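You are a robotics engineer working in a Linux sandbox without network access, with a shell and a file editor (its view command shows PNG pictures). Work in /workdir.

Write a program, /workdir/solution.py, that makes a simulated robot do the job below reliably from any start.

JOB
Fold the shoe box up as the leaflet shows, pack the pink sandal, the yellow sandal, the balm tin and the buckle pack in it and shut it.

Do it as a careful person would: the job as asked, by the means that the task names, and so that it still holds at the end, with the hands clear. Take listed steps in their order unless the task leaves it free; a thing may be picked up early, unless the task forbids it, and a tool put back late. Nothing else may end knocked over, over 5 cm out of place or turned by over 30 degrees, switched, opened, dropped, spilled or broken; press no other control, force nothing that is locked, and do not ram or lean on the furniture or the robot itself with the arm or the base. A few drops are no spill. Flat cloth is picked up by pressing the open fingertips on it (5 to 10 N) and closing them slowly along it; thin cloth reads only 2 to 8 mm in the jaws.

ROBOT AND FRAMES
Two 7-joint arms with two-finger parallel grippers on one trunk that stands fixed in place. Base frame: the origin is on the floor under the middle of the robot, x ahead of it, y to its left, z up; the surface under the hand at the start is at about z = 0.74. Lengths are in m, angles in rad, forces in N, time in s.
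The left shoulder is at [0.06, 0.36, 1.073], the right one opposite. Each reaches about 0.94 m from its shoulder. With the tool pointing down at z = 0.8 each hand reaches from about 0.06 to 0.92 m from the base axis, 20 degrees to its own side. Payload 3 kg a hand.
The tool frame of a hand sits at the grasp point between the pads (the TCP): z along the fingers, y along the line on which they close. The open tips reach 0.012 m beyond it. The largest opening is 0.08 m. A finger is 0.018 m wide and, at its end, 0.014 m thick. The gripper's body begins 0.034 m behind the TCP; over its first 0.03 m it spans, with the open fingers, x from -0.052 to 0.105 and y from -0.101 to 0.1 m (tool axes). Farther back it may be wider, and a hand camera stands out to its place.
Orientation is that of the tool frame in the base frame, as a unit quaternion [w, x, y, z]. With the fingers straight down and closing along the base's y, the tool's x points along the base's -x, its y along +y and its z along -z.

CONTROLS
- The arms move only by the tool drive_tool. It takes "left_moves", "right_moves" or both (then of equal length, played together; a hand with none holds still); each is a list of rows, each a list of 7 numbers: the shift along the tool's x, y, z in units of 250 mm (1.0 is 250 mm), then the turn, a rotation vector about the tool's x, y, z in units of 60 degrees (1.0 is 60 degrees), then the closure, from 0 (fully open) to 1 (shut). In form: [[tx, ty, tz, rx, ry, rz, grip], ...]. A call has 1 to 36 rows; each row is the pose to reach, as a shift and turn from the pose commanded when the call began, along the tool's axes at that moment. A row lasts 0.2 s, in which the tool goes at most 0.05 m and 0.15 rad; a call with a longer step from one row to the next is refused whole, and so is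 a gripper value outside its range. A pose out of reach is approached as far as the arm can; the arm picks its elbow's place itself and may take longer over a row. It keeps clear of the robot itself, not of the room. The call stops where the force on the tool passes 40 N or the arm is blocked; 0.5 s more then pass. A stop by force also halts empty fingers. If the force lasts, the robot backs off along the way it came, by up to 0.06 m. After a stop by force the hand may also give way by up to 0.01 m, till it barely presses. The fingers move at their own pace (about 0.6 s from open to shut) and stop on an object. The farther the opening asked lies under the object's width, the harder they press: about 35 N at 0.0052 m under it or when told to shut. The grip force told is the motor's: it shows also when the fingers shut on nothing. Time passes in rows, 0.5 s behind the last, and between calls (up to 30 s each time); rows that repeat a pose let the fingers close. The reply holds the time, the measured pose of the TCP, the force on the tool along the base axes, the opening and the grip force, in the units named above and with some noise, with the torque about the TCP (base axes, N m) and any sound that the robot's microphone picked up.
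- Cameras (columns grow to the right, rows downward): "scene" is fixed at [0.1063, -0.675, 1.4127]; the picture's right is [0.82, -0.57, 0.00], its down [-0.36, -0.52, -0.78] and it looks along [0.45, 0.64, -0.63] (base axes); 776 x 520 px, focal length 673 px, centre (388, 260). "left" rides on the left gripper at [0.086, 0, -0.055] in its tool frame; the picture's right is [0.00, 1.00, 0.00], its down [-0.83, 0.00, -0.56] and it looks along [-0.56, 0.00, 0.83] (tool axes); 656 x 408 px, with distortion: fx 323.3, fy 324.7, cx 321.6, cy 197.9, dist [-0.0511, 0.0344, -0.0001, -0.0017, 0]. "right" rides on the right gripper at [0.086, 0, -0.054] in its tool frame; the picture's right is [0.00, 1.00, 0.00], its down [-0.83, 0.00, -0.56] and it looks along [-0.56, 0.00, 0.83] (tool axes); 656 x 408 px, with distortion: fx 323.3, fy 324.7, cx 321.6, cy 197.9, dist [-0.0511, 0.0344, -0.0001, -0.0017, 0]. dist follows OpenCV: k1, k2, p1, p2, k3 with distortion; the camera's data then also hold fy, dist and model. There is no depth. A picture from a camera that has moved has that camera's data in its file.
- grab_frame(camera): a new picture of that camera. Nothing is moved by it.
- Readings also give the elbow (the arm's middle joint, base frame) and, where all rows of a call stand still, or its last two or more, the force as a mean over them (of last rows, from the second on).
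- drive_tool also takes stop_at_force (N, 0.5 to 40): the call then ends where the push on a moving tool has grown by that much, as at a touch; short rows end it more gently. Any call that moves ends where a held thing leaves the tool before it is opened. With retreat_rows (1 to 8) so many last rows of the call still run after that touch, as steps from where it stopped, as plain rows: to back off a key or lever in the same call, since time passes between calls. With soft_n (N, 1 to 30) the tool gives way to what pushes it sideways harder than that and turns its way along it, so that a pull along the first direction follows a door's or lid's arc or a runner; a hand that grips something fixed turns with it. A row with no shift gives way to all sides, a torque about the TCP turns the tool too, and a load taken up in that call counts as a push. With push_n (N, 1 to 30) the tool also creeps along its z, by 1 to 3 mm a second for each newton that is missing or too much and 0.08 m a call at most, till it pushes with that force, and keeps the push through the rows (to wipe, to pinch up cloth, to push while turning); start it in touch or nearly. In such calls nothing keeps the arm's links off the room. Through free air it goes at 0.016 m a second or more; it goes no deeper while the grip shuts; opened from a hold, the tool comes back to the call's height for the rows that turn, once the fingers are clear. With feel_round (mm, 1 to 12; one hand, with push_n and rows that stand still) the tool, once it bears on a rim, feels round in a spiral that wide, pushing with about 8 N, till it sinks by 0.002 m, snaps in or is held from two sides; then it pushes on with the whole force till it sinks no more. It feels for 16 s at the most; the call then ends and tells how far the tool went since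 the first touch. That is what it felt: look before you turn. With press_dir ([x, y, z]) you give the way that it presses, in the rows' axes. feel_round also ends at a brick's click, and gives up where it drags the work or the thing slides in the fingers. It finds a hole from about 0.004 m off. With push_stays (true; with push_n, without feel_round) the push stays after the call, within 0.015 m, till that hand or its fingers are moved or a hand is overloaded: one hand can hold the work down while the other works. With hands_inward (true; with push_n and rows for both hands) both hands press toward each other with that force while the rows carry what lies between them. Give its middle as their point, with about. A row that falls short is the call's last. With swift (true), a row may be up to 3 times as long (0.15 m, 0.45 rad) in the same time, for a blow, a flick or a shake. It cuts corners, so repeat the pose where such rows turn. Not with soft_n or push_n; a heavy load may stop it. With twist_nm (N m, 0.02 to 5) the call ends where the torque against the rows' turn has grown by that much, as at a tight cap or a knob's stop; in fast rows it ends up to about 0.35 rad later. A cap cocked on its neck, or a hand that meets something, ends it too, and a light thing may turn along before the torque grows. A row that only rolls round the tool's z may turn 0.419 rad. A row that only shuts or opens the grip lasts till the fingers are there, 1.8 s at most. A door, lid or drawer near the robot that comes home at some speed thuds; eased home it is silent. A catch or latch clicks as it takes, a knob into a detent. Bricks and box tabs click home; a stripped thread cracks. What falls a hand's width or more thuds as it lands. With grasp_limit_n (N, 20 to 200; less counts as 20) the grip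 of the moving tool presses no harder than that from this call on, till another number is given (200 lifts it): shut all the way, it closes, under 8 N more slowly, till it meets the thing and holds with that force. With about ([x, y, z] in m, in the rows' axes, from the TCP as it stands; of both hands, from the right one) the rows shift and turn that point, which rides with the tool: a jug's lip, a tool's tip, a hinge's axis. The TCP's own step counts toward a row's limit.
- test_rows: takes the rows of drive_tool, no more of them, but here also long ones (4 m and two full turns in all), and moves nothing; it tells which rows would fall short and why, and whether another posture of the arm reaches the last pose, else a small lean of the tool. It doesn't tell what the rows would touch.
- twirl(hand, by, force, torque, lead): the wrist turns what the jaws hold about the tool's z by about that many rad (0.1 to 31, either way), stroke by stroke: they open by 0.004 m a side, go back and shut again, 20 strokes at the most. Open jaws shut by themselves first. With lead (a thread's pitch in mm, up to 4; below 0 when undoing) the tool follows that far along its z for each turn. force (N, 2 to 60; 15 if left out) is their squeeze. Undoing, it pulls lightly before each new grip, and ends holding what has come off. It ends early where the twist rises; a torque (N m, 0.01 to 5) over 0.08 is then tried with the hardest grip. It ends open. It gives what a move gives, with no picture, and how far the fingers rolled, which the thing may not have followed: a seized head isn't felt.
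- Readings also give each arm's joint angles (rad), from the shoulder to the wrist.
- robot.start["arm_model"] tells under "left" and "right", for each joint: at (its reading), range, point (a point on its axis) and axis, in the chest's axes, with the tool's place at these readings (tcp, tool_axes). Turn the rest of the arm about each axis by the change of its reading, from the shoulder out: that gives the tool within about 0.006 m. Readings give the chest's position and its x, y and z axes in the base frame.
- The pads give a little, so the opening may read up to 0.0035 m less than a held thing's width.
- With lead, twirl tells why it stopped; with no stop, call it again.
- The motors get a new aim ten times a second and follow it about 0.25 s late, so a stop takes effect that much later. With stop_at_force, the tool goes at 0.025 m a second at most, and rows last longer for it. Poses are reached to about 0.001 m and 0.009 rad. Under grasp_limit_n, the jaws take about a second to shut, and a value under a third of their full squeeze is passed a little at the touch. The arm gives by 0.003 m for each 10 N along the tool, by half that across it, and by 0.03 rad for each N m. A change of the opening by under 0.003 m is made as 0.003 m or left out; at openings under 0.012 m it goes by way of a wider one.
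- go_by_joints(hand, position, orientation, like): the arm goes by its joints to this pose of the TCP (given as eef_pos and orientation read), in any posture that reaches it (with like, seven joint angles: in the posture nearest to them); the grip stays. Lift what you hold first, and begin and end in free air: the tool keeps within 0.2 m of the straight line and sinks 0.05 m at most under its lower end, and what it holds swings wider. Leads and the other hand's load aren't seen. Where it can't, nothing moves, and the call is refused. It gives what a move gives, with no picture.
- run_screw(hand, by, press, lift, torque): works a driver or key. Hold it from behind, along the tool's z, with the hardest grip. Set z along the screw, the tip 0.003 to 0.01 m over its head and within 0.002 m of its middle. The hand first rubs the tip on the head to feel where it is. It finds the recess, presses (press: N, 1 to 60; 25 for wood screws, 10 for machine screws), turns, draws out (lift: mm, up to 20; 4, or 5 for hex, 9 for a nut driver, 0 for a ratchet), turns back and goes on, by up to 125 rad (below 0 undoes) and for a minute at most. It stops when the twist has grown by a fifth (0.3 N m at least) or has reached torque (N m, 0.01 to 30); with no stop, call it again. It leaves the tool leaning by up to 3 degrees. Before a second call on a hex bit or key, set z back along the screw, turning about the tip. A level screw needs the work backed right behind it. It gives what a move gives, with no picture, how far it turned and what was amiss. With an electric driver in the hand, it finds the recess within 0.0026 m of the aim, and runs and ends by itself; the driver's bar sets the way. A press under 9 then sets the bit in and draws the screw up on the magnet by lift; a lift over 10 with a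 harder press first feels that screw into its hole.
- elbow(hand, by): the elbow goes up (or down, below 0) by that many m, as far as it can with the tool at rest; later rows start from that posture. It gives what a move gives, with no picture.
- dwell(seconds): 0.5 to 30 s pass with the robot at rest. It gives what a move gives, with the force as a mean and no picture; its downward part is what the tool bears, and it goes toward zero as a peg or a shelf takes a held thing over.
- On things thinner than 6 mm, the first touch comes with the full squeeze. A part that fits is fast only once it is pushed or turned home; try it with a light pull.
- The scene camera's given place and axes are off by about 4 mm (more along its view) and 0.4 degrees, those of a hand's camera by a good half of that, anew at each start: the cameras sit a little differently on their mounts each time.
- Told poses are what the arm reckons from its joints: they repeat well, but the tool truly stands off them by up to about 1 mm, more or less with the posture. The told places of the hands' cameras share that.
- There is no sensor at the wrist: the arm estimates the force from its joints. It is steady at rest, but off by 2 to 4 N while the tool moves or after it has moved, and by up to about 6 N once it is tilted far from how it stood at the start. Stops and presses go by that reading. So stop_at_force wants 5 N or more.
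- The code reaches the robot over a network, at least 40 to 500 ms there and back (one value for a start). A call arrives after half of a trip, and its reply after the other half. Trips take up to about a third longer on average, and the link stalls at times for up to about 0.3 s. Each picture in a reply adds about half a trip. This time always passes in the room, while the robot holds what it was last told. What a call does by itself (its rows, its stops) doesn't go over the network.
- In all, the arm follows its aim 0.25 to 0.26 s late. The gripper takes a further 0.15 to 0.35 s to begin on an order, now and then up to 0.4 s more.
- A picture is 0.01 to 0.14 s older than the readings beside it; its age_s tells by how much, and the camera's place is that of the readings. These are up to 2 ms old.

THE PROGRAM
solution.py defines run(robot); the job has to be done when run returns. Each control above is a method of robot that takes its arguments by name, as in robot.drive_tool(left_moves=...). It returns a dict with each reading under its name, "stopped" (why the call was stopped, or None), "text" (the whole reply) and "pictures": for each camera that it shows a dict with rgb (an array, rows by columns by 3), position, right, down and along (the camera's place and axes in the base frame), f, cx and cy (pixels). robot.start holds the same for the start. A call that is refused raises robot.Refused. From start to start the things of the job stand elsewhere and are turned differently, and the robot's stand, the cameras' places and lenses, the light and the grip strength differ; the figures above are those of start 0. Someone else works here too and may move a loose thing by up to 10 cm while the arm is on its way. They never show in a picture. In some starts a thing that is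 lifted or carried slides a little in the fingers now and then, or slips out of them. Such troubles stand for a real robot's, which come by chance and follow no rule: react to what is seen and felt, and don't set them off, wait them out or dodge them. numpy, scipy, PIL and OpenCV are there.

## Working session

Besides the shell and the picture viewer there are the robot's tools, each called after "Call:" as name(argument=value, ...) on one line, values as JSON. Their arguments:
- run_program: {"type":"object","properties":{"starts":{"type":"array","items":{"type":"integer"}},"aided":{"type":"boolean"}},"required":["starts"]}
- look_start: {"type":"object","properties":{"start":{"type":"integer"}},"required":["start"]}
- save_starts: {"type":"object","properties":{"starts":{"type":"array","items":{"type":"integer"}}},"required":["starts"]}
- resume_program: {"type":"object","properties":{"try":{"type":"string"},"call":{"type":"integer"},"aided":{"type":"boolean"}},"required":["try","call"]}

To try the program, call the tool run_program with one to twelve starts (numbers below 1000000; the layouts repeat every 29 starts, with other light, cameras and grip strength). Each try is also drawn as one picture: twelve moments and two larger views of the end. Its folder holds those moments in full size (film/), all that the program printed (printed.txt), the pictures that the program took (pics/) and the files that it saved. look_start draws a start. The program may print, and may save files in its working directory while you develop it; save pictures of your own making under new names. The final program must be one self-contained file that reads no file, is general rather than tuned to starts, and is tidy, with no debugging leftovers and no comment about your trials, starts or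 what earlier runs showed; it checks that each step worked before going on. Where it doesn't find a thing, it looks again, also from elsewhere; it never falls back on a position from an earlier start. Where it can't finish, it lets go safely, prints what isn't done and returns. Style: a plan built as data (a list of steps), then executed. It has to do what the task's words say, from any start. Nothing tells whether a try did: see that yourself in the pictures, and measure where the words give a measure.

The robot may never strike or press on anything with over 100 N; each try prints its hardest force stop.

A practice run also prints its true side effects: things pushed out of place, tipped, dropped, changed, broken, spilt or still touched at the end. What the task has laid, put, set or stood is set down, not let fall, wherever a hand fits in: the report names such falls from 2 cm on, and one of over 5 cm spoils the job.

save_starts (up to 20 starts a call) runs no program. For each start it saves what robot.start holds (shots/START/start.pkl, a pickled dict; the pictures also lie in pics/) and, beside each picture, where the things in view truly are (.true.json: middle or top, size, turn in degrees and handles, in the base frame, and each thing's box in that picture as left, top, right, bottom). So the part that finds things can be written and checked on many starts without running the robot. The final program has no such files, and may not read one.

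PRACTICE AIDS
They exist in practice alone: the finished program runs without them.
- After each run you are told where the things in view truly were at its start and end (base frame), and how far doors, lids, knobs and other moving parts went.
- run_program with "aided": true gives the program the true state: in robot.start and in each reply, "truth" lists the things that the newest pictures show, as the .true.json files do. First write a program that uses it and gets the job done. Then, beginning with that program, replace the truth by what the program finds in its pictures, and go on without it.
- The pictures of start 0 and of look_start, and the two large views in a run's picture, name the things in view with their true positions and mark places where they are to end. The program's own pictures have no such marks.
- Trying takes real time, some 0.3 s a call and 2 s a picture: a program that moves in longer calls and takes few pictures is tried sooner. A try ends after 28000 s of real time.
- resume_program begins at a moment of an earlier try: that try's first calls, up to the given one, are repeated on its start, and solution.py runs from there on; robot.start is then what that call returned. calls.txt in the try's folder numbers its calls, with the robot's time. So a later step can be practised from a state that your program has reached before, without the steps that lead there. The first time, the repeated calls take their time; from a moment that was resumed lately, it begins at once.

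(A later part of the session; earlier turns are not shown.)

```bash
cd /workdir; wc -l src/*; cat src/a_head.py src/e_arms.py
```

```text
   88 src/a_head.py
  102 src/b_view.py
  230 src/c_box.py
  168 src/d_things.py
  187 src/e_arms.py
  174 src/f_job.py
  349 src/g_fold.py
  128 src/h_lid.py
  147 src/i_pack.py
   58 src/j_plan.py
   79 src/z_dev.py
 1710 total
"""Folds the shoe box from its flat blank, packs four things in it and shuts it.

Lengths are in mm and angles in degrees.  The room frame is the robot's base frame with its origin raised to the
table top.  The box frame has its origin under the middle of the box's floor, u pointing away from the robot and
v toward the front wall, which lies to the robot's left.
"""
from dataclasses import dataclass, replace

import cv2
import numpy as np
from scipy.optimize import least_squares
from scipy.spatial.transform import Rotation

TABLE_HEIGHT = 740.0
HANDS = ('left', 'right')


class Trouble(Exception):
    """A step did not work."""


def vec(*values):
    return np.array(values, float)


def sin(degrees):
    return np.sin(np.radians(degrees))


def cos(degrees):
    return np.cos(np.radians(degrees))


def wrap(degrees, period=360):
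    return (degrees + period / 2) % period - period / 2


def turn_about(axis, degrees):
    return cv2.Rodrigues(np.asarray(axis, float) * np.radians(degrees))[0]


X, Y, Z = np.eye(3)


def rx(degrees):
    return turn_about(X, degrees)


def ry(degrees):
    return turn_about(Y, degrees)


def rz(degrees):
    return turn_about(Z, degrees)


def placed(pose, points):
    """Takes points (2D or 3D) from the frame that stands at pose = (x, y, yaw) into the room."""
    points = np.asarray(points, float)
    size = points.shape[-1]
    return points @ rz(pose[2])[:size, :size].T + vec(pose[0], pose[1], 0)[:size]


def seen_from(pose, points):
    """The inverse of placed."""
    points = np.asarray(points, float)
    size = points.shape[-1]
    return (points - vec(pose[0], pose[1], 0)[:size]) @ rz(pose[2])[:size, :size]


def rectangle(x0, x1, y0, y1):
    return vec((x0, y0), (x1, y0), (x1, y1), (x0, y1))


def descend(cost, start, steps, halvings):
    """Pattern search; returns the best values and their cost."""
    best, steps = np.array(start, float), np.array(steps, float)
    lowest = cost(best)
    for _ in range(halvings):
        improved = True
        while improved:
            improved = False
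            for step in np.vstack([np.diag(steps), -np.diag(steps)]):
                value = cost(best + step)
                if value < lowest:
                    best, lowest, improved = best + step, value, True
        steps /= 2
    return best, lowest


# ---------------------------------------------------------------------------------------------------- the arms

DOWN = np.diag([-1.0, 1.0, -1.0])                           # fingers down, closing along v, camera toward the robot
ACROSS = {'left': rz(-90) @ DOWN, 'right': rz(90) @ DOWN}   # fingers down, closing along u, camera on its own side
WIDE = 80.0             # the jaws' largest opening
TIP = 12.0              # from the grasp point to the finger's end
FINGER = 14.0           # a finger's thickness
HALF_FINGER = 9.0       # half a finger's width
GENTLE_GRIP, FULL_GRIP = 20, 200     # N
WRIST = 210.0           # from the grasp point back to the wrist
WRIST_OFFSET = 88.0     # from the wrist to the forearm's end
FOLDED_ARM = 216.0      # the least distance from the shoulder to the forearm's end
SHOULDER_HEIGHT = 333.0
ORIGIN = vec(0, 0, 0)
ELBOW_OUT = [-1.87, 0.55, 2.01, 2.25, -0.53, 1.2, 0.41]     # joint angles of either arm


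@dataclass(frozen=True)
class Pose:
    """A hand's grasp point, its turn and its opening."""
    place: np.ndarray
    turn: np.ndarray
    gap: float = WIDE

    @classmethod
    def with_point(cls, point, at, turn, gap):
        """The pose that puts a point of the hand (tool axes) at a place."""
        return cls(at - turn @ point, turn, gap)

    def shifted(self, x=0, y=0, z=0):
        return replace(self, place=self.place + (x, y, z))

    def at_height(self, z):
        return self.shifted(z=z - self.place[2])

    def opened(self, gap):
        return replace(self, gap=gap)

    def within(self, frame):
        """This pose, given in the frame (x, y, yaw), as a pose in the room."""
        return Pose(placed(frame, self.place), rz(frame[2]) @ self.turn, self.gap)

    def turn_to(self, other):
        return Rotation.from_matrix(self.turn.T @ other.turn).as_rotvec(degrees=True)

    def toward(self, other, share):
        return Pose(self.place + share * (other.place - self.place), self.turn @ turn_about(self.turn_to(other), share),
                    self.gap + share * (other.gap - self.gap))


def uncramped(hand, pose):
    """The pose, leaned outward about the grasp point if the wrist would come closer to the shoulder than it can."""
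    wrist = pose.place - WRIST * pose.turn[:, 2] - vec(*SHOULDER[hand], SHOULDER_HEIGHT)
    distance = np.hypot(*wrist[:2])
    lacking = WRIST_OFFSET + np.sqrt(max(FOLDED_ARM ** 2 - wrist[2] ** 2, 0)) - distance
    return replace(pose, turn=turn_about(np.cross(Z, wrist) / distance, np.degrees(max(lacking, 0) / WRIST)) @ pose.turn)


def closure(gap):
    return float(np.clip(1 - gap / WIDE, 0, 1))


class Arms:
    """Drives the hands along lists of poses and keeps the last readings."""

    def __init__(self, robot):
        self.robot, self.reply, self.heard = robot, robot.start, ''
        self.aim = {hand: self.measured(hand) for hand in HANDS}

    def measured(self, hand):
        w, x, y, z = self.reply[f'{hand}_orientation']
        return Pose(np.array(self.reply[f'{hand}_eef_pos']) * 1000 - TABLE_HEIGHT * Z,
                    Rotation.from_quat([x, y, z, w]).as_matrix(), self.reply[f'{hand}_finger_gap'] * 1000)

    def force(self, hand):
        return np.array(self.reply[f'{hand}_force'])

    def call(self, control, **arguments):
        try:
            self.reply = getattr(self.robot, control)(**arguments)
        except self.robot.Refused as refusal:
            raise Trouble(f'the robot refused a move: {refusal}') from refusal
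        self.heard += ''.join(line for line in self.reply['text'].splitlines() if line.startswith('heard'))

    def wait(self, seconds):
        self.call('dwell', seconds=seconds)

    def rows_of(self, paths, step):
        """Cuts the paths, which are played together, into steps that fit in a row."""
        rows, last = [], {hand: self.aim[hand] for hand in paths}
        for k in range(max(map(len, paths.values()))):
            goal = {hand: path[min(k, len(path) - 1)] for hand, path in paths.items()}
            count = 1 + int(max(max(np.linalg.norm(goal[hand].place - last[hand].place) / step,
                                    np.linalg.norm(last[hand].turn_to(goal[hand])) / 7.5) for hand in paths) - 1e-6)
            rows += [{hand: last[hand].toward(goal[hand], (i + 1) / count) for hand in paths} for i in range(count)]
            last = goal
        return rows

    def attempt(self, paths, step=40, **options):
        """Drives along the paths; returns why the arms fell short of their end, or None."""
        rows = self.rows_of(paths, step)
        rows = self.rows_of({hand: [uncramped(hand, row[hand]) for row in rows] for hand in paths}, step)
        for first in range(0, len(rows), 36):
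            batch = rows[first:first + 36]
            moves = {f'{hand}_moves': [[*map(float, self.aim[hand].turn.T @ (row[hand].place - self.aim[hand].place) / 250),
                                        *map(float, self.aim[hand].turn_to(row[hand]) / 60), closure(row[hand].gap)]
                                       for row in batch] for hand in paths}
            self.call('drive_tool', **moves, **options)
            failure = self.reply['stopped'] or ('a pose is out of reach' if 'out of reach' in self.reply['text'] else None)
            for hand in paths:
                self.aim[hand] = batch[-1][hand]
                if failure:
                    self.aim[hand] = self.measured(hand).opened(self.aim[hand].gap)
                elif 'push_n' in options:
                    self.aim[hand] = replace(self.aim[hand], place=self.measured(hand).place)
            if failure:
                return failure
        return None

    def drive(self, paths, step=40, **options):
        failure = self.attempt(paths, step, **options)
        if failure:
            raise Trouble(failure)

    def jaws(self, hand, gap, **options):
        """Opens or shuts a hand where it stands; returns the opening reached."""
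        self.call('drive_tool', **{f'{hand}_moves': [[0.0] * 6 + [closure(gap)]]}, **options)
        self.aim[hand] = self.aim[hand].opened(gap)
        return self.measured(hand).gap

    def settle(self, hands):
        """In free air a hand stands where it is told to, which shows how far a press has shifted its aim."""
        for hand in hands:
            aim, measured = self.aim[hand], self.measured(hand)
            if np.linalg.norm(aim.place - measured.place) > 1.2:
                self.aim[hand] = replace(self.aim[hand], place=measured.place)
            if np.linalg.norm(aim.turn_to(measured)) > 0.7:
                self.aim[hand] = replace(self.aim[hand], turn=measured.turn)

    def lift(self, hands, height):
        low = [hand for hand in hands if self.aim[hand].place[2] < height - 5]
        if low:
            self.attempt({hand: [self.aim[hand].at_height(height)] for hand in low})
            self.settle(low)

    def travel(self, goals, height=110):
        """Takes hands to their goals through free air, at no less than this height."""
        self.lift(goals, height)
        paths = {}
        for hand, goal in goals.items():
            over = goal.at_height(max(goal.place[2], height))
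            halfway = self.aim[hand].toward(over, 0.5)
            if np.linalg.norm(self.aim[hand].turn_to(over)) > 120:
                halfway = replace(halfway, turn=rz((wrist_yaw(hand, self.aim[hand]) + wrist_yaw(hand, over)) / 2) @ DOWN)
            paths[hand] = [halfway, over, goal]
        self.drive(paths)
        self.settle(goals)

    def elbow_aside(self, hand):
        """How far the elbow stands outward of the upright plane through the shoulder and the wrist."""
        pose, shoulder = self.measured(hand), vec(*SHOULDER[hand], 0)
        outward = np.cross(Z, pose.place - WRIST * pose.turn[:, 2] - shoulder) * np.sign(shoulder[1])
        return (np.array(self.reply[f'{hand}_elbow']) * 1000 - shoulder) @ outward / np.linalg.norm(outward)

    def raise_elbow(self, hand):
        """An upright elbow lets the hand work close to its own shoulder."""
        if abs(self.elbow_aside(hand)) > 130:
            self.call('elbow', hand=hand, by=0.3)

    def spread_elbow(self, hand):
        """An elbow turned outward leaves room for the other arm."""
        if not 90 < self.elbow_aside(hand) < 270:
            self.travel({hand: Pose(vec(540, SHOULDER[hand][1], 340), DOWN)}, 300)
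            self.call('go_by_joints', hand=hand, position=self.reply[f'{hand}_eef_pos'],
                      orientation=self.reply[f'{hand}_orientation'], like=ELBOW_OUT)
            self.aim[hand] = self.measured(hand).opened(WIDE)


WRIST_MIDDLE = {'left': -60, 'right': 60}


def wrist_yaw(hand, pose):
    """The hand's turn about the vertical from DOWN, counted the way that its wrist can turn."""
    yaw = np.degrees(np.arctan2(-pose.turn[0, 1], pose.turn[1, 1]))
    return WRIST_MIDDLE[hand] + wrap(yaw - WRIST_MIDDLE[hand])
```

```bash
cd /workdir; cat src/f_job.py src/g_fold.py
```

```text
# ---------------------------------------------------------------------------------------------------- the job's state

LOOKOUT = {'left': Pose(vec(0, 160, 150), ACROSS['left']), 'right': Pose(vec(0, -280, 150), ACROSS['right'])}
SURVEY_ROUNDS = [[(410, 260, 390, 25), (500, 300, 340, 0)], [(450, 150, 420, 15), (560, 380, 380, 10)],
                 [(380, 380, 340, 20), (660, 240, 350, 0)]]


def check(condition, complaint):
    if not condition:
        raise Trouble(complaint)


@dataclass(frozen=True)
class Hold:
    """How one hand keeps the blank in place while the other folds: by pressing on it or by gripping its front wall."""
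    hand: str
    pose: Pose
    grips: bool = False
    crowded: bool = False   # the folding arm, too, has to turn its elbow out of the way


ON_FLOOR = Hold('right', Pose(vec(0, -48, 18), rx(16) @ ACROSS['right'], 70))
BETWEEN_SIDES = Hold('right', Pose(vec(0, -62, 18), rx(20) @ DOWN, 0))
ON_LID = Hold('right', Pose(vec(0, -195, 18), rx(8) @ ACROSS['right'], 70))
ON_LID_ROOT = Hold('left', Pose(vec(0, -149, 18.4), rx(-20) @ ACROSS['left'], 70))
ON_INNER_WALL = Hold('left', Pose(vec(0, 167, 18), rx(-14) @ ACROSS['left'], 70))
BY_FRONT_WALL = Hold('left', Pose(vec(0, 78, 30), DOWN, 40), grips=True)


class Job:
    """The robot and all that it knows of the scene."""

    def __init__(self, robot):
        self.robot, self.arms = robot, Arms(robot)
        self.cameras = {hand: Camera(np.zeros(6)) for hand in HANDS}
        self.box = self.table = self.work_pose = None
        self.things = {}        # the pose of each thing that lies on the table
        self.locked = set()     # the creases that the tabs hold fast
        self.carried = None     # the hand that holds a thing
        self.holding = None     # the hold last taken on the blank
        self.surveys = 0
        self.outcomes = [{}]    # what the creases worked on since the last look may have come to

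    def view(self, hand):
        return View(self.cameras[hand], self.robot.grab_frame(camera=hand)['pictures'][hand])

    def angle(self, name):
        return self.box.angles[name]

    def safe_height(self):
        """The height at which the fingers pass over the whole box."""
        return max(110, max(polygon[:, 2].max() for polygon in self.box.polygons()) + 40) if self.box else 300

    def attempt(self, hand, path, **options):
        return self.arms.attempt({hand: [pose.within(self.box.pose) for pose in path]}, **options)

    def go(self, hand, path, **options):
        """Drives a hand along poses given in the box frame."""
        self.arms.drive({hand: [pose.within(self.box.pose) for pose in path]}, **options)

    def work(self, hand, path, **options):
        """As go, for strokes against the holding hand; a jolt stops both hands, and both then take up their work again."""
        for _ in range(2):
            if not self.attempt(hand, path, **options):
                return
            self.press()
            reached = seen_from(self.box.pose, self.arms.aim[hand].place)
            path = path[np.argmin([np.linalg.norm(pose.place - reached) for pose in path]):]
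        self.go(hand, path, **options)

    def go_both(self, left, right, **options):
        self.arms.drive({hand: [pose.within(self.box.pose) for pose in path] for hand, path in zip(HANDS, (left, right))}, **options)

    def travel(self, **goals):
        height = self.safe_height()
        self.arms.travel({hand: goal.within(self.box.pose) for hand, goal in goals.items()}, height)

    def lookout(self, hand):
        return LOOKOUT[hand].at_height(max(LOOKOUT[hand].place[2], self.safe_height()))

    def survey_views(self):
        """Pictures of the whole table from high up, from other places at each call."""
        views = []
        for x, y, z, lean in SURVEY_ROUNDS[self.surveys % len(SURVEY_ROUNDS)]:
            self.arms.travel({hand: Pose(vec(x, side * y, z), ry(lean) @ DOWN) for hand, side in zip(HANDS, (1, -1))}, 340)
            views += [self.view(hand) for hand in HANDS]
        self.surveys += 1
        return views

    def find_things(self, views, names):
        """Notes where the views show the named things; returns the names of those not seen."""
        poses = {name: spot(name, views, ROOM) for name in names}
        self.things |= {name: pose for name, pose in poses.items() if pose is not None}
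        return [name for name, pose in poses.items() if pose is None]

    def expect(self, *outcomes):
        """Each outcome gives likely angles of the creases about to be worked on; the next look decides among them."""
        self.outcomes = outcomes

    def look(self, hands):
        """Brings the box's pose and angles up to date."""
        views = [self.view(hand) for hand in hands]
        fits = [track_box(views, Box(self.box.pose, self.box.angles | outcome), list(outcome), self.locked, self.table.leaflet_x)
                for outcome in self.outcomes]
        box, met, mismatch = min(fits, key=lambda fit: fit[2])
        check(len(met) > 40 and mismatch < 0.2, 'the box is not seen as it should be')
        self.box, self.outcomes = box, [{}]
        return views

    def look_from_lookout(self, hand):
        self.travel(**{hand: self.lookout(hand)})
        return self.look([hand])

    def hold(self, hold):
        """Sends the other hand to its lookout, looks, and takes hold of the blank."""
        worker, = set(HANDS) - {hold.hand}
        for hand in HANDS if hold.crowded else [hold.hand]:
            self.arms.spread_elbow(hand)
        self.travel(**{worker: self.lookout(worker), hold.hand: hold.pose.at_height(self.safe_height())})
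        if not hold.crowded:
            self.arms.raise_elbow(worker)
        self.look([worker])
        self.holding = hold
        if hold.grips:
            self.go(hold.hand, [hold.pose.shifted(z=50), hold.pose, hold.pose.opened(0)])
            check(5 < self.arms.measured(hold.hand).gap < 14, 'the front wall is not in the jaws')
        else:
            self.go(hold.hand, [hold.pose.shifted(z=z) for z in (72, 17, 4, 1, 0, -1, -2, -3, -4)])
            self.press()

    def press(self):
        hand = self.holding.hand
        if not self.holding.grips:
            self.arms.drive({hand: [self.arms.aim[hand]] * 6}, push_n=22, push_stays=True)

    def let_go(self, hold):
        if hold.grips:
            self.go(hold.hand, [hold.pose.opened(30)] * 3)
        self.arms.lift([hold.hand], 110)

    def withdraw(self):
        """Sets down what is carried, opens the jaws and takes both hands straight up and aside."""
        arms = self.arms
        if self.carried:
            arms.attempt({self.carried: [arms.aim[self.carried].at_height(TIP)]}, stop_at_force=6)
            self.carried = None
        for hand in HANDS:
            gap = arms.measured(hand).gap
            if gap > 2 and arms.aim[hand].gap < gap - 2:
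                arms.jaws(hand, min(WIDE, gap + 12), grasp_limit_n=FULL_GRIP)
        for hand in 2 * sorted(HANDS, key=lambda hand: -arms.aim[hand].place[2]):
            arms.lift([hand], self.safe_height())
        if self.box:
            self.travel(**{hand: self.lookout(hand) for hand in HANDS})


# ---------------------------------------------------------------------------------------------------- getting ready

def survey(job):
    """Finds the blank, the things and the free part of the table, and calibrates the hand cameras on the blank."""
    views = job.survey_views()
    job.box = find_blank(views)
    check(job.box, 'the blank is not in sight')
    job.arms.travel({hand: LOOKOUT[hand].at_height(190).within(job.box.pose) for hand in HANDS}, 190)
    close = [job.view(hand) for hand in HANDS]
    job.box, _ = fit_edges(views + close, job.box, cameras=list(job.cameras.values()))
    check(all(len(fit_edges([view], job.box)[1]) > 150 for view in close), 'the blank has moved between the pictures')
    missing = [name for name in job.find_things(views, SHAPES) if name not in job.things]
    check(not missing, f'not found: {", ".join(missing)}')
    footprints = [SHAPES[name].footprint(pose) for name, pose in job.things.items()]
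    job.table = Table(views, job.box.polygons() + footprints)
    job.work_pose = job.table.work_pose(footprints, cramped_y=52)


# ---------------------------------------------------------------------------------------------------- folding

@dataclass(frozen=True)
class Fold:
    """A panel as the folding hand meets it: the pad of the outer finger works on its free edge.

    Places are given as (r, z): outward from the crease and up from the table."""
    name: str
    hand: str
    turn: np.ndarray
    length: float           # from the crease to the free edge
    along: float            # where along the crease the finger works
    push: float             # N on the edge; with less the pad slips off it, with more the blank slides away
    hold: Hold
    table_z: float = 0.0    # the table's height as felt by this finger

    @property
    def outward(self):
        return PANELS[self.name].outward

    @property
    def pad_end(self):
        return vec(0, np.sign(self.outward @ self.turn[:, 1]) * WIDE / 2, TIP)

    def pad(self, r, z, tilt=2.5):
        """The pad's end at (r, z); the tilt keeps the other finger off the card."""
        axis = np.cross(Z, self.outward)
        at = self.outward * (PANELS[self.name].crease + r) + np.abs(axis) * self.along + (z + self.table_z) * Z
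        return Pose.with_point(self.pad_end, at, turn_about(axis, tilt) @ self.turn, WIDE)

    def pinning(self, r, z):
        """As pad, but with the other finger kept just over the card, so that only this panel can rise."""
        return self.pad(r, z, min(2.5, np.degrees(np.arcsin((4 - z) / (WIDE if z < 4 else WIDE + FINGER)))))

    def underside(self, distance, angle):
        return distance * cos(angle) + HALF_CARD * sin(angle), HALF_CARD + distance * sin(angle) - HALF_CARD * cos(angle)

    def arc(self, start, end, overlap, squeeze=0, tilt=lambda angle: 3, pace=8):
        """Takes the panel from one angle to another, the pad reaching beyond its edge by overlap."""
        poses = []
        for angle in np.linspace(start, end, int(abs(end - start) / pace) + 2):
            lean = tilt(angle)
            if angle < 90 - lean:
                r, z = self.underside(self.length, angle)
                r -= overlap * sin(lean) + squeeze * np.clip((60 - angle) / 40, 0, 1)
                poses.append(self.pad(r, max(z - overlap, 0), lean))
            else:
                poses.append(self.pad(*self.underside(self.length - overlap, angle), lean))
        return poses

    def under_edge(self, depth):
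        """Slides the pad in along the table, against an edge that stands a little off it."""
        places = [(6, 70), (6, 15), (6, 5), (6, 2), (4, 0.5)] + [(r, 0) for r in range(2, -depth - 1, -2)]
        return [self.pad(self.length + r, z) for r, z in places]


FOLDS = {fold.name: fold for fold in (
    Fold('near side', 'left', ACROSS['left'], 49.7, 58, 17, ON_FLOOR),
    Fold('far side', 'left', ACROSS['left'], 49.7, 58, 16, ON_FLOOR),
    Fold('front wall', 'left', DOWN, 103.5, 0, 13, BETWEEN_SIDES),
    Fold('near wing', 'right', ACROSS['right'], 42, -250, 16, ON_LID_ROOT),
    Fold('far wing', 'right', ACROSS['right'], 42, -250, 15, replace(ON_LID_ROOT, crowded=True)),
    Fold('flap', 'right', DOWN, 41.3, 0, 17, BY_FRONT_WALL))}


def slide_path(start, goal):
    """Poses of the box on its way; it keeps away from the leaflet while it turns."""
    turn = wrap(goal[2] - start[2])
    count = int(np.hypot(*(goal - start)[:2]) / 8 + abs(turn) / 1.5) + 3
    return [start + share * vec(*(goal - start)[:2], turn) - 0.7 * abs(turn) * sin(180 * share) * X
            for share in np.linspace(0, 1, count)]


def is_square(job):
    error = job.box.pose - job.work_pose
    return (np.hypot(*error[:2]) < np.interp(job.work_pose[0], [375, 450], [12, 25]) and abs(wrap(error[2])) < 5
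            and job.table.margin(job.box.pose) > min(2, job.table.margin(job.work_pose) - 4))


def take_by_ends(job):
    """Takes the blank lightly between the pads of both hands, at its two ends; returns the hands' poses."""
    def pads(*places):
        return [[fold.pad(fold.length + r, z, 3) for r, z in places] for fold in (FOLDS['front wall'], FOLDS['flap'])]

    job.travel(**LOOKOUT)
    job.look(HANDS)
    job.travel(**{hand: path[0] for hand, path in zip(HANDS, pads((8, 60)))})
    job.go_both(*pads((8, 15), (8, 5), (8, 2), (5, 1.5), (2, 1.5), (1, 1.5)))
    for depth in (0.5, 1.3, 2.1, 2.9):
        job.go_both(*pads((-depth, 1.5)))
        if (job.arms.force('left') - job.arms.force('right')) @ rz(job.box.pose[2]) @ Y > 6:
            break
    return {hand: path[0] for hand, path in zip(HANDS, pads((-depth, 1.5)))}


def square_up(job):
    """Slides the box to where both hands can get at all its edges."""
    for _ in range(4):
        if is_square(job):
            return
        clear_the_way(job)
        if job.angle('front wall') > 80:
            job.hold(BY_FRONT_WALL)
            holding, loose = {'left': BY_FRONT_WALL.pose.opened(0)}, {'left': [BY_FRONT_WALL.pose.opened(30)] * 3}
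        else:
            holding = take_by_ends(job)
            loose = {hand: [pose.shifted(y=8 * np.sign(pose.place[1]))] for hand, pose in holding.items()}
        way = slide_path(job.box.pose, job.work_pose)
        job.arms.attempt({hand: [pose.within(frame) for frame in way] for hand, pose in holding.items()})
        job.box.pose = min(way, key=lambda frame: np.linalg.norm(holding['left'].within(frame).place - job.arms.aim['left'].place))
        for hand, path in loose.items():
            job.go(hand, path)
        job.travel(**{hand: job.lookout(hand) for hand in HANDS})
        job.look(HANDS)
    check(is_square(job), 'the box does not slide into place')


def take_hold(job, hold):
    square_up(job)
    job.hold(hold)


def edge_push(job, fold):
    return job.arms.force(fold.hand) @ rz(job.box.pose[2]) @ fold.outward


def bear_on_edge(job, fold, depth, z, push):
    """Moves the pad, which is this deep beyond the edge, on till it pushes hard enough; returns the new depth."""
    for _ in range(3):
        lacking = push - edge_push(job, fold)
        if lacking > 1:
            depth += np.clip(lacking / 1.5, 1.5, 3)
            job.work(fold.hand, [fold.pad(fold.length - depth, z)], step=1)
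    return depth


def lift_edge(job, fold, angle, pad=Fold.pad):
    """Presses the pad against the edge of a flat panel, so that friction lifts it, and lets it down again.

    The crease keeps a little of the bend, enough for the pad to get a good hold of the edge afterwards.  Returns
    the fold with the table's height as it was felt."""
    length, hand, depth = fold.length, fold.hand, 7
    job.travel(**{hand: fold.pad(length + 6, 70)})
    job.go(hand, [fold.pad(length + 6, z) for z in (15, 6, 3, 2, 1, 0, -1, -2, -2)])
    felt = job.arms.measured(hand)
    fold = replace(fold, table_z=float(np.clip((felt.place + felt.turn @ fold.pad_end)[2], -2, 2)))
    job.work(hand, [fold.pad(length + r, -0.8 - 0.7 * np.clip(-r / 5, 0, 1)) for r in (5, *range(3, -depth - 1, -1))])
    depth = bear_on_edge(job, fold, depth, -1.5, 12)
    for z in range(0, 13, 2):
        depth += np.clip(0.7 + (np.interp(z, [0, 6], [12, fold.push]) - edge_push(job, fold)) / 2.5, 0, 2)
        job.work(hand, [pad(fold, np.sqrt(length ** 2 - z ** 2) - depth, z)], step=1.5)
    angles = np.linspace(np.degrees(12 / length), angle, int(length * sin(angle) / 5))[1:]
    job.work(hand, [pad(fold, length * cos(a) - depth - 0.5, length * sin(a)) for a in angles])
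    job.go(hand, [pad(fold, length * cos(a) - 0.8 * depth, length * sin(a)) for a in np.linspace(angle, 4, 5)[1:]]
           + [pad(fold, length + r, length * sin(4)) for r in (-depth / 3, 7)])
    return fold


def prise(job, name):
    """Gets a flat panel off the table and bends it far enough to stay well open."""
    fold = FOLDS[name]
    if job.angle(name) > 15:
        return
    take_hold(job, fold.hold)
    job.expect({name: 5})
    fold = lift_edge(job, fold, 24, Fold.pinning if name == 'flap' else Fold.pad)
    job.look_from_lookout(fold.hand)
    job.expect({name: 22})
    job.travel(**{fold.hand: fold.pad(fold.length + 6, 70)})
    if name == 'flap':
        job.work(fold.hand, fold.under_edge(8))
        depth = bear_on_edge(job, fold, 8, 0, 11)
        edges = [(angle, *fold.underside(fold.length, angle)) for angle in range(12, 61, 6)]
        bend = [fold.pinning(r + max(z - 11, 0) * 7 / 94 - depth * np.clip((70 - angle) / 40, 0, 1), max(z - 7, 0))
                for angle, r, z in edges]
        job.go(fold.hand, bend + [fold.pinning(35, 29), fold.pinning(48, 20)])
    else:
        job.work(fold.hand, fold.under_edge(4) + fold.arc(12, 60, 7, squeeze=6)
                 + [fold.pad(fold.length - 2, 0.75 * fold.length), fold.pad(fold.length + 3, 70)])
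    job.look_from_lookout(fold.hand)
    job.let_go(fold.hold)
    check(job.angle(name) > 15, f'the {name} stays flat')


def swing(job, fold, angle, seconds, overlap=11):
    """Folds a panel that stands off the table over to an angle and keeps it there while its crease yields."""
    start, brisk = np.clip(job.angle(fold.name), 15, 75), min(angle, 138)
    r, z = fold.underside(fold.length, start)
    job.travel(**{fold.hand: fold.pad(r + 8, 70)})
    job.work(fold.hand, [fold.pad(r + 8, max(z - overlap, 3))] + fold.arc(start, brisk, overlap))
    for pose in fold.arc(brisk, angle, overlap, pace=6)[1:] if angle > brisk else []:
        job.work(fold.hand, [pose])
        if job.arms.force(fold.hand)[2] > 18:
            job.arms.wait(2)
    job.arms.wait(seconds)
    job.go(fold.hand, fold.arc(angle, 75, overlap, pace=15) + [fold.pad(22, 70)])


def crease_side(job, name):
    """Folds a side far over, so that it springs back to about upright."""
    take_hold(job, ON_LID)
    job.expect({name: 88} | {name.replace('side', ear): -20 for ear in ('front ear', 'back ear')})
    swing(job, replace(FOLDS[name], along=0), 166, 7)
    job.look_from_lookout('left')
    check(job.angle(name) > 78, f'the {name} does not stand')


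def fold_ear(job, name):
    """Sweeps an ear round into the box with the edge of a finger, and well beyond square."""
    side = name.split()[0] + ' side'
    end, way = PANELS[side].outward[0], PANELS[name].outward[1]
    hand, hold, arm, angle, seconds = ('left', ON_LID, 46, 135, 5) if way > 0 else ('right', ON_INNER_WALL, 42, 150, 8)
    take_hold(job, hold)
    crease = 106.5 + 32 / np.tan(np.radians(job.angle(side)))

    def finger(a, clear=0):
        reach, other_face = (arm, 0) if a <= 90 else (arm - FINGER, FINGER)
        u = crease - reach * sin(a) + (HALF_CARD + clear) * cos(a) - other_face
        v = 78.5 + reach * cos(a) + (HALF_CARD + clear) * sin(a) + HALF_FINGER
        return Pose(vec(end * (u - WIDE / 2), way * v, 24 + TIP), ACROSS[hand])

    start = min(-35, job.angle(name) - 5)
    job.expect({name: 85})
    job.travel(**{hand: finger(start, 12).shifted(z=60)})
    job.go(hand, [finger(start, 12)] + [finger(a) for a in np.linspace(start, angle, 15)])
    job.arms.wait(seconds)
    job.go(hand, [finger(a) for a in np.linspace(angle, 50, 6)] + [finger(50).shifted(z=60)])
    job.look_from_lookout(hand)
    check(job.angle(name) > 70, f'the {name} does not stay in')


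def raise_front(job):
    """Stands the front wall up, together with the wall top and the inner wall that hang on it."""
    fold = FOLDS['front wall']
    take_hold(job, fold.hold)
    if job.angle('front wall') > 25:
        return
    job.expect({'front wall': 1})
    fold = lift_edge(job, fold, 15)
    job.look_from_lookout('left')
    job.expect({'front wall': 40})
    job.travel(left=fold.pad(fold.length + 6, 70))
    job.work('left', fold.under_edge(4) + fold.arc(5, 88, 8, squeeze=4, tilt=lambda a: np.clip(a / 2 - 2, 3, 33), pace=3.5))
    job.go('left', [fold.pad(40, 85, 33), fold.pad(75, 65, 25), fold.pad(100, 65, 20), fold.pad(110, 120, 3)])
    job.look_from_lookout('left')
    check(job.angle('front wall') > 25, 'the front wall stays flat')


ROLL_GAP = 40.0
UNROLLED = {'front wall': 40, 'wall top': 0, 'inner wall': 0}
CURLED = {'front wall': 51, 'wall top': 37, 'inner wall': 58}
LOCKED = {'front wall': 89.5, 'wall top': 80.5, 'inner wall': 99}
HELD_SQUARE = dict.fromkeys(('far side', 'near side', 'far front ear', 'near front ear'), 90)


def curl(job):
    return job.angle('wall top') + job.angle('inner wall')


def right_sides(job):
    """Sides that have sagged lift the ears into the inner wall's way."""
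    for name in ('far side', 'near side'):
        job.expect({name: 90})
        swing(job, replace(FOLDS[name], along=0), 97, 2)
        job.look_from_lookout('left')
    check(min(job.angle('far side'), job.angle('near side')) > 85, 'a side leans outward')


def behind_inner_wall(wall, bend):
    """The inner finger on the outside of the inner wall, which is bent so far from a front wall at this angle."""
    slope = wall + bend
    if slope <= 90:
        reach, to_pad, overlap = 47.7, FINGER, 12
    elif slope <= 180:
        reach, to_pad, overlap = np.interp(slope, [90, 180], [38, 32 + FINGER]), FINGER, 0
    else:
        reach, to_pad, overlap = 32, 0, 0
    v = 81.5 + 49 * cos(wall) + 6.8 * cos(wall + bend / 2) + reach * cos(slope) + HALF_CARD * sin(slope)
    z = HALF_CARD + 49 * sin(wall) + 6.8 * sin(wall + bend / 2) + reach * sin(slope) - HALF_CARD * cos(slope)
    return Pose(vec(0, v + to_pad + ROLL_GAP / 2, z - overlap + TIP), DOWN, ROLL_GAP)


def roll_in(job):
    """Pushes the front wall against the ears and rolls the inner wall over them; tells whether it went down."""
    bend = max(curl(job), 0) * (curl(job) > 15)
    rise = [behind_inner_wall(wall, bend) for wall in np.linspace(job.angle('front wall') - 10, 90, 12)]
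    job.travel(left=rise[0].shifted(y=5, z=50))
    job.go('left', [rise[0].shifted(y=5)] + rise)
    job.go('left', [behind_inner_wall(90, angle) for angle in (*np.arange(bend + 10, 95, 10), 95)], step=5)
    job.attempt('left', [behind_inner_wall(90, angle) for angle in (105, 115, 130)], step=5, stop_at_force=18)
    if job.arms.measured('left').place[2] > 54:
        return False
    return not job.attempt('left', [Pose(vec(0, 65, 20), DOWN, ROLL_GAP)] * 2, step=4)


def lock_tabs(job):
    """Pinches the double wall and rocks the hand, which walks the tabs over the floor till they click into the slots."""
    arms = job.arms
    for v, gap in ((67.5, 35), (70, 30), (72.5, 25), (76, 0)):
        job.attempt('left', [Pose(vec(0, v, 20), DOWN, gap)] * 2, step=4)
    for leans in [(4, 8, 12, 16, 8, 0)] + [(8, 18, 8, 0)] * 5:
        for lean in leans:
            outer_pad = vec(0, arms.measured('left').gap / 2, TIP)
            job.attempt('left', [Pose.with_point(outer_pad, vec(0, 83, 8), rx(-lean) @ DOWN, 0)] * 2, step=4)
        if 'click' in arms.heard:
            return


def close_front(job):
    """Rolls the inner wall in and locks it."""
    job.hold(ON_LID)
    if curl(job) < 150:
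        right_sides(job)
        job.expect(LOCKED, CURLED, UNROLLED)
        job.arms.heard = ''
        if roll_in(job):
            lock_tabs(job)
        last = job.arms.aim['left']
        job.arms.attempt({'left': [last.opened(WIDE)] * 4 + [last.opened(WIDE).at_height(110)]})
        job.look_from_lookout('left')
    check('click' in job.arms.heard and job.angle('front wall') > 83, 'the tabs have not clicked home')
    job.box.angles |= LOCKED | HELD_SQUARE
    job.locked = {*LOCKED, *HELD_SQUARE}


def shift_for_wings(job):
    if job.work_pose[0] < 410:
        job.work_pose = job.table.work_pose([], cramped_y=110)
    square_up(job)


def crease_wing(job, name):
    take_hold(job, FOLDS[name].hold)
    job.expect({name: 98})
    swing(job, FOLDS[name], 168, 8, overlap=10)
    job.look_from_lookout('right')
    check(job.angle(name) > 87, f'the {name} does not stand')


def crease_flap(job):
    """Folds the flap only to square: it has to spring against the front wall to keep the lid shut."""
    take_hold(job, BY_FRONT_WALL)
    job.expect({'flap': 49})
    swing(job, FOLDS['flap'], 98, 2, overlap=10)
    job.look_from_lookout('right')
    job.let_go(BY_FRONT_WALL)
    check(job.angle('flap') > 35, 'the flap does not stand')
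```

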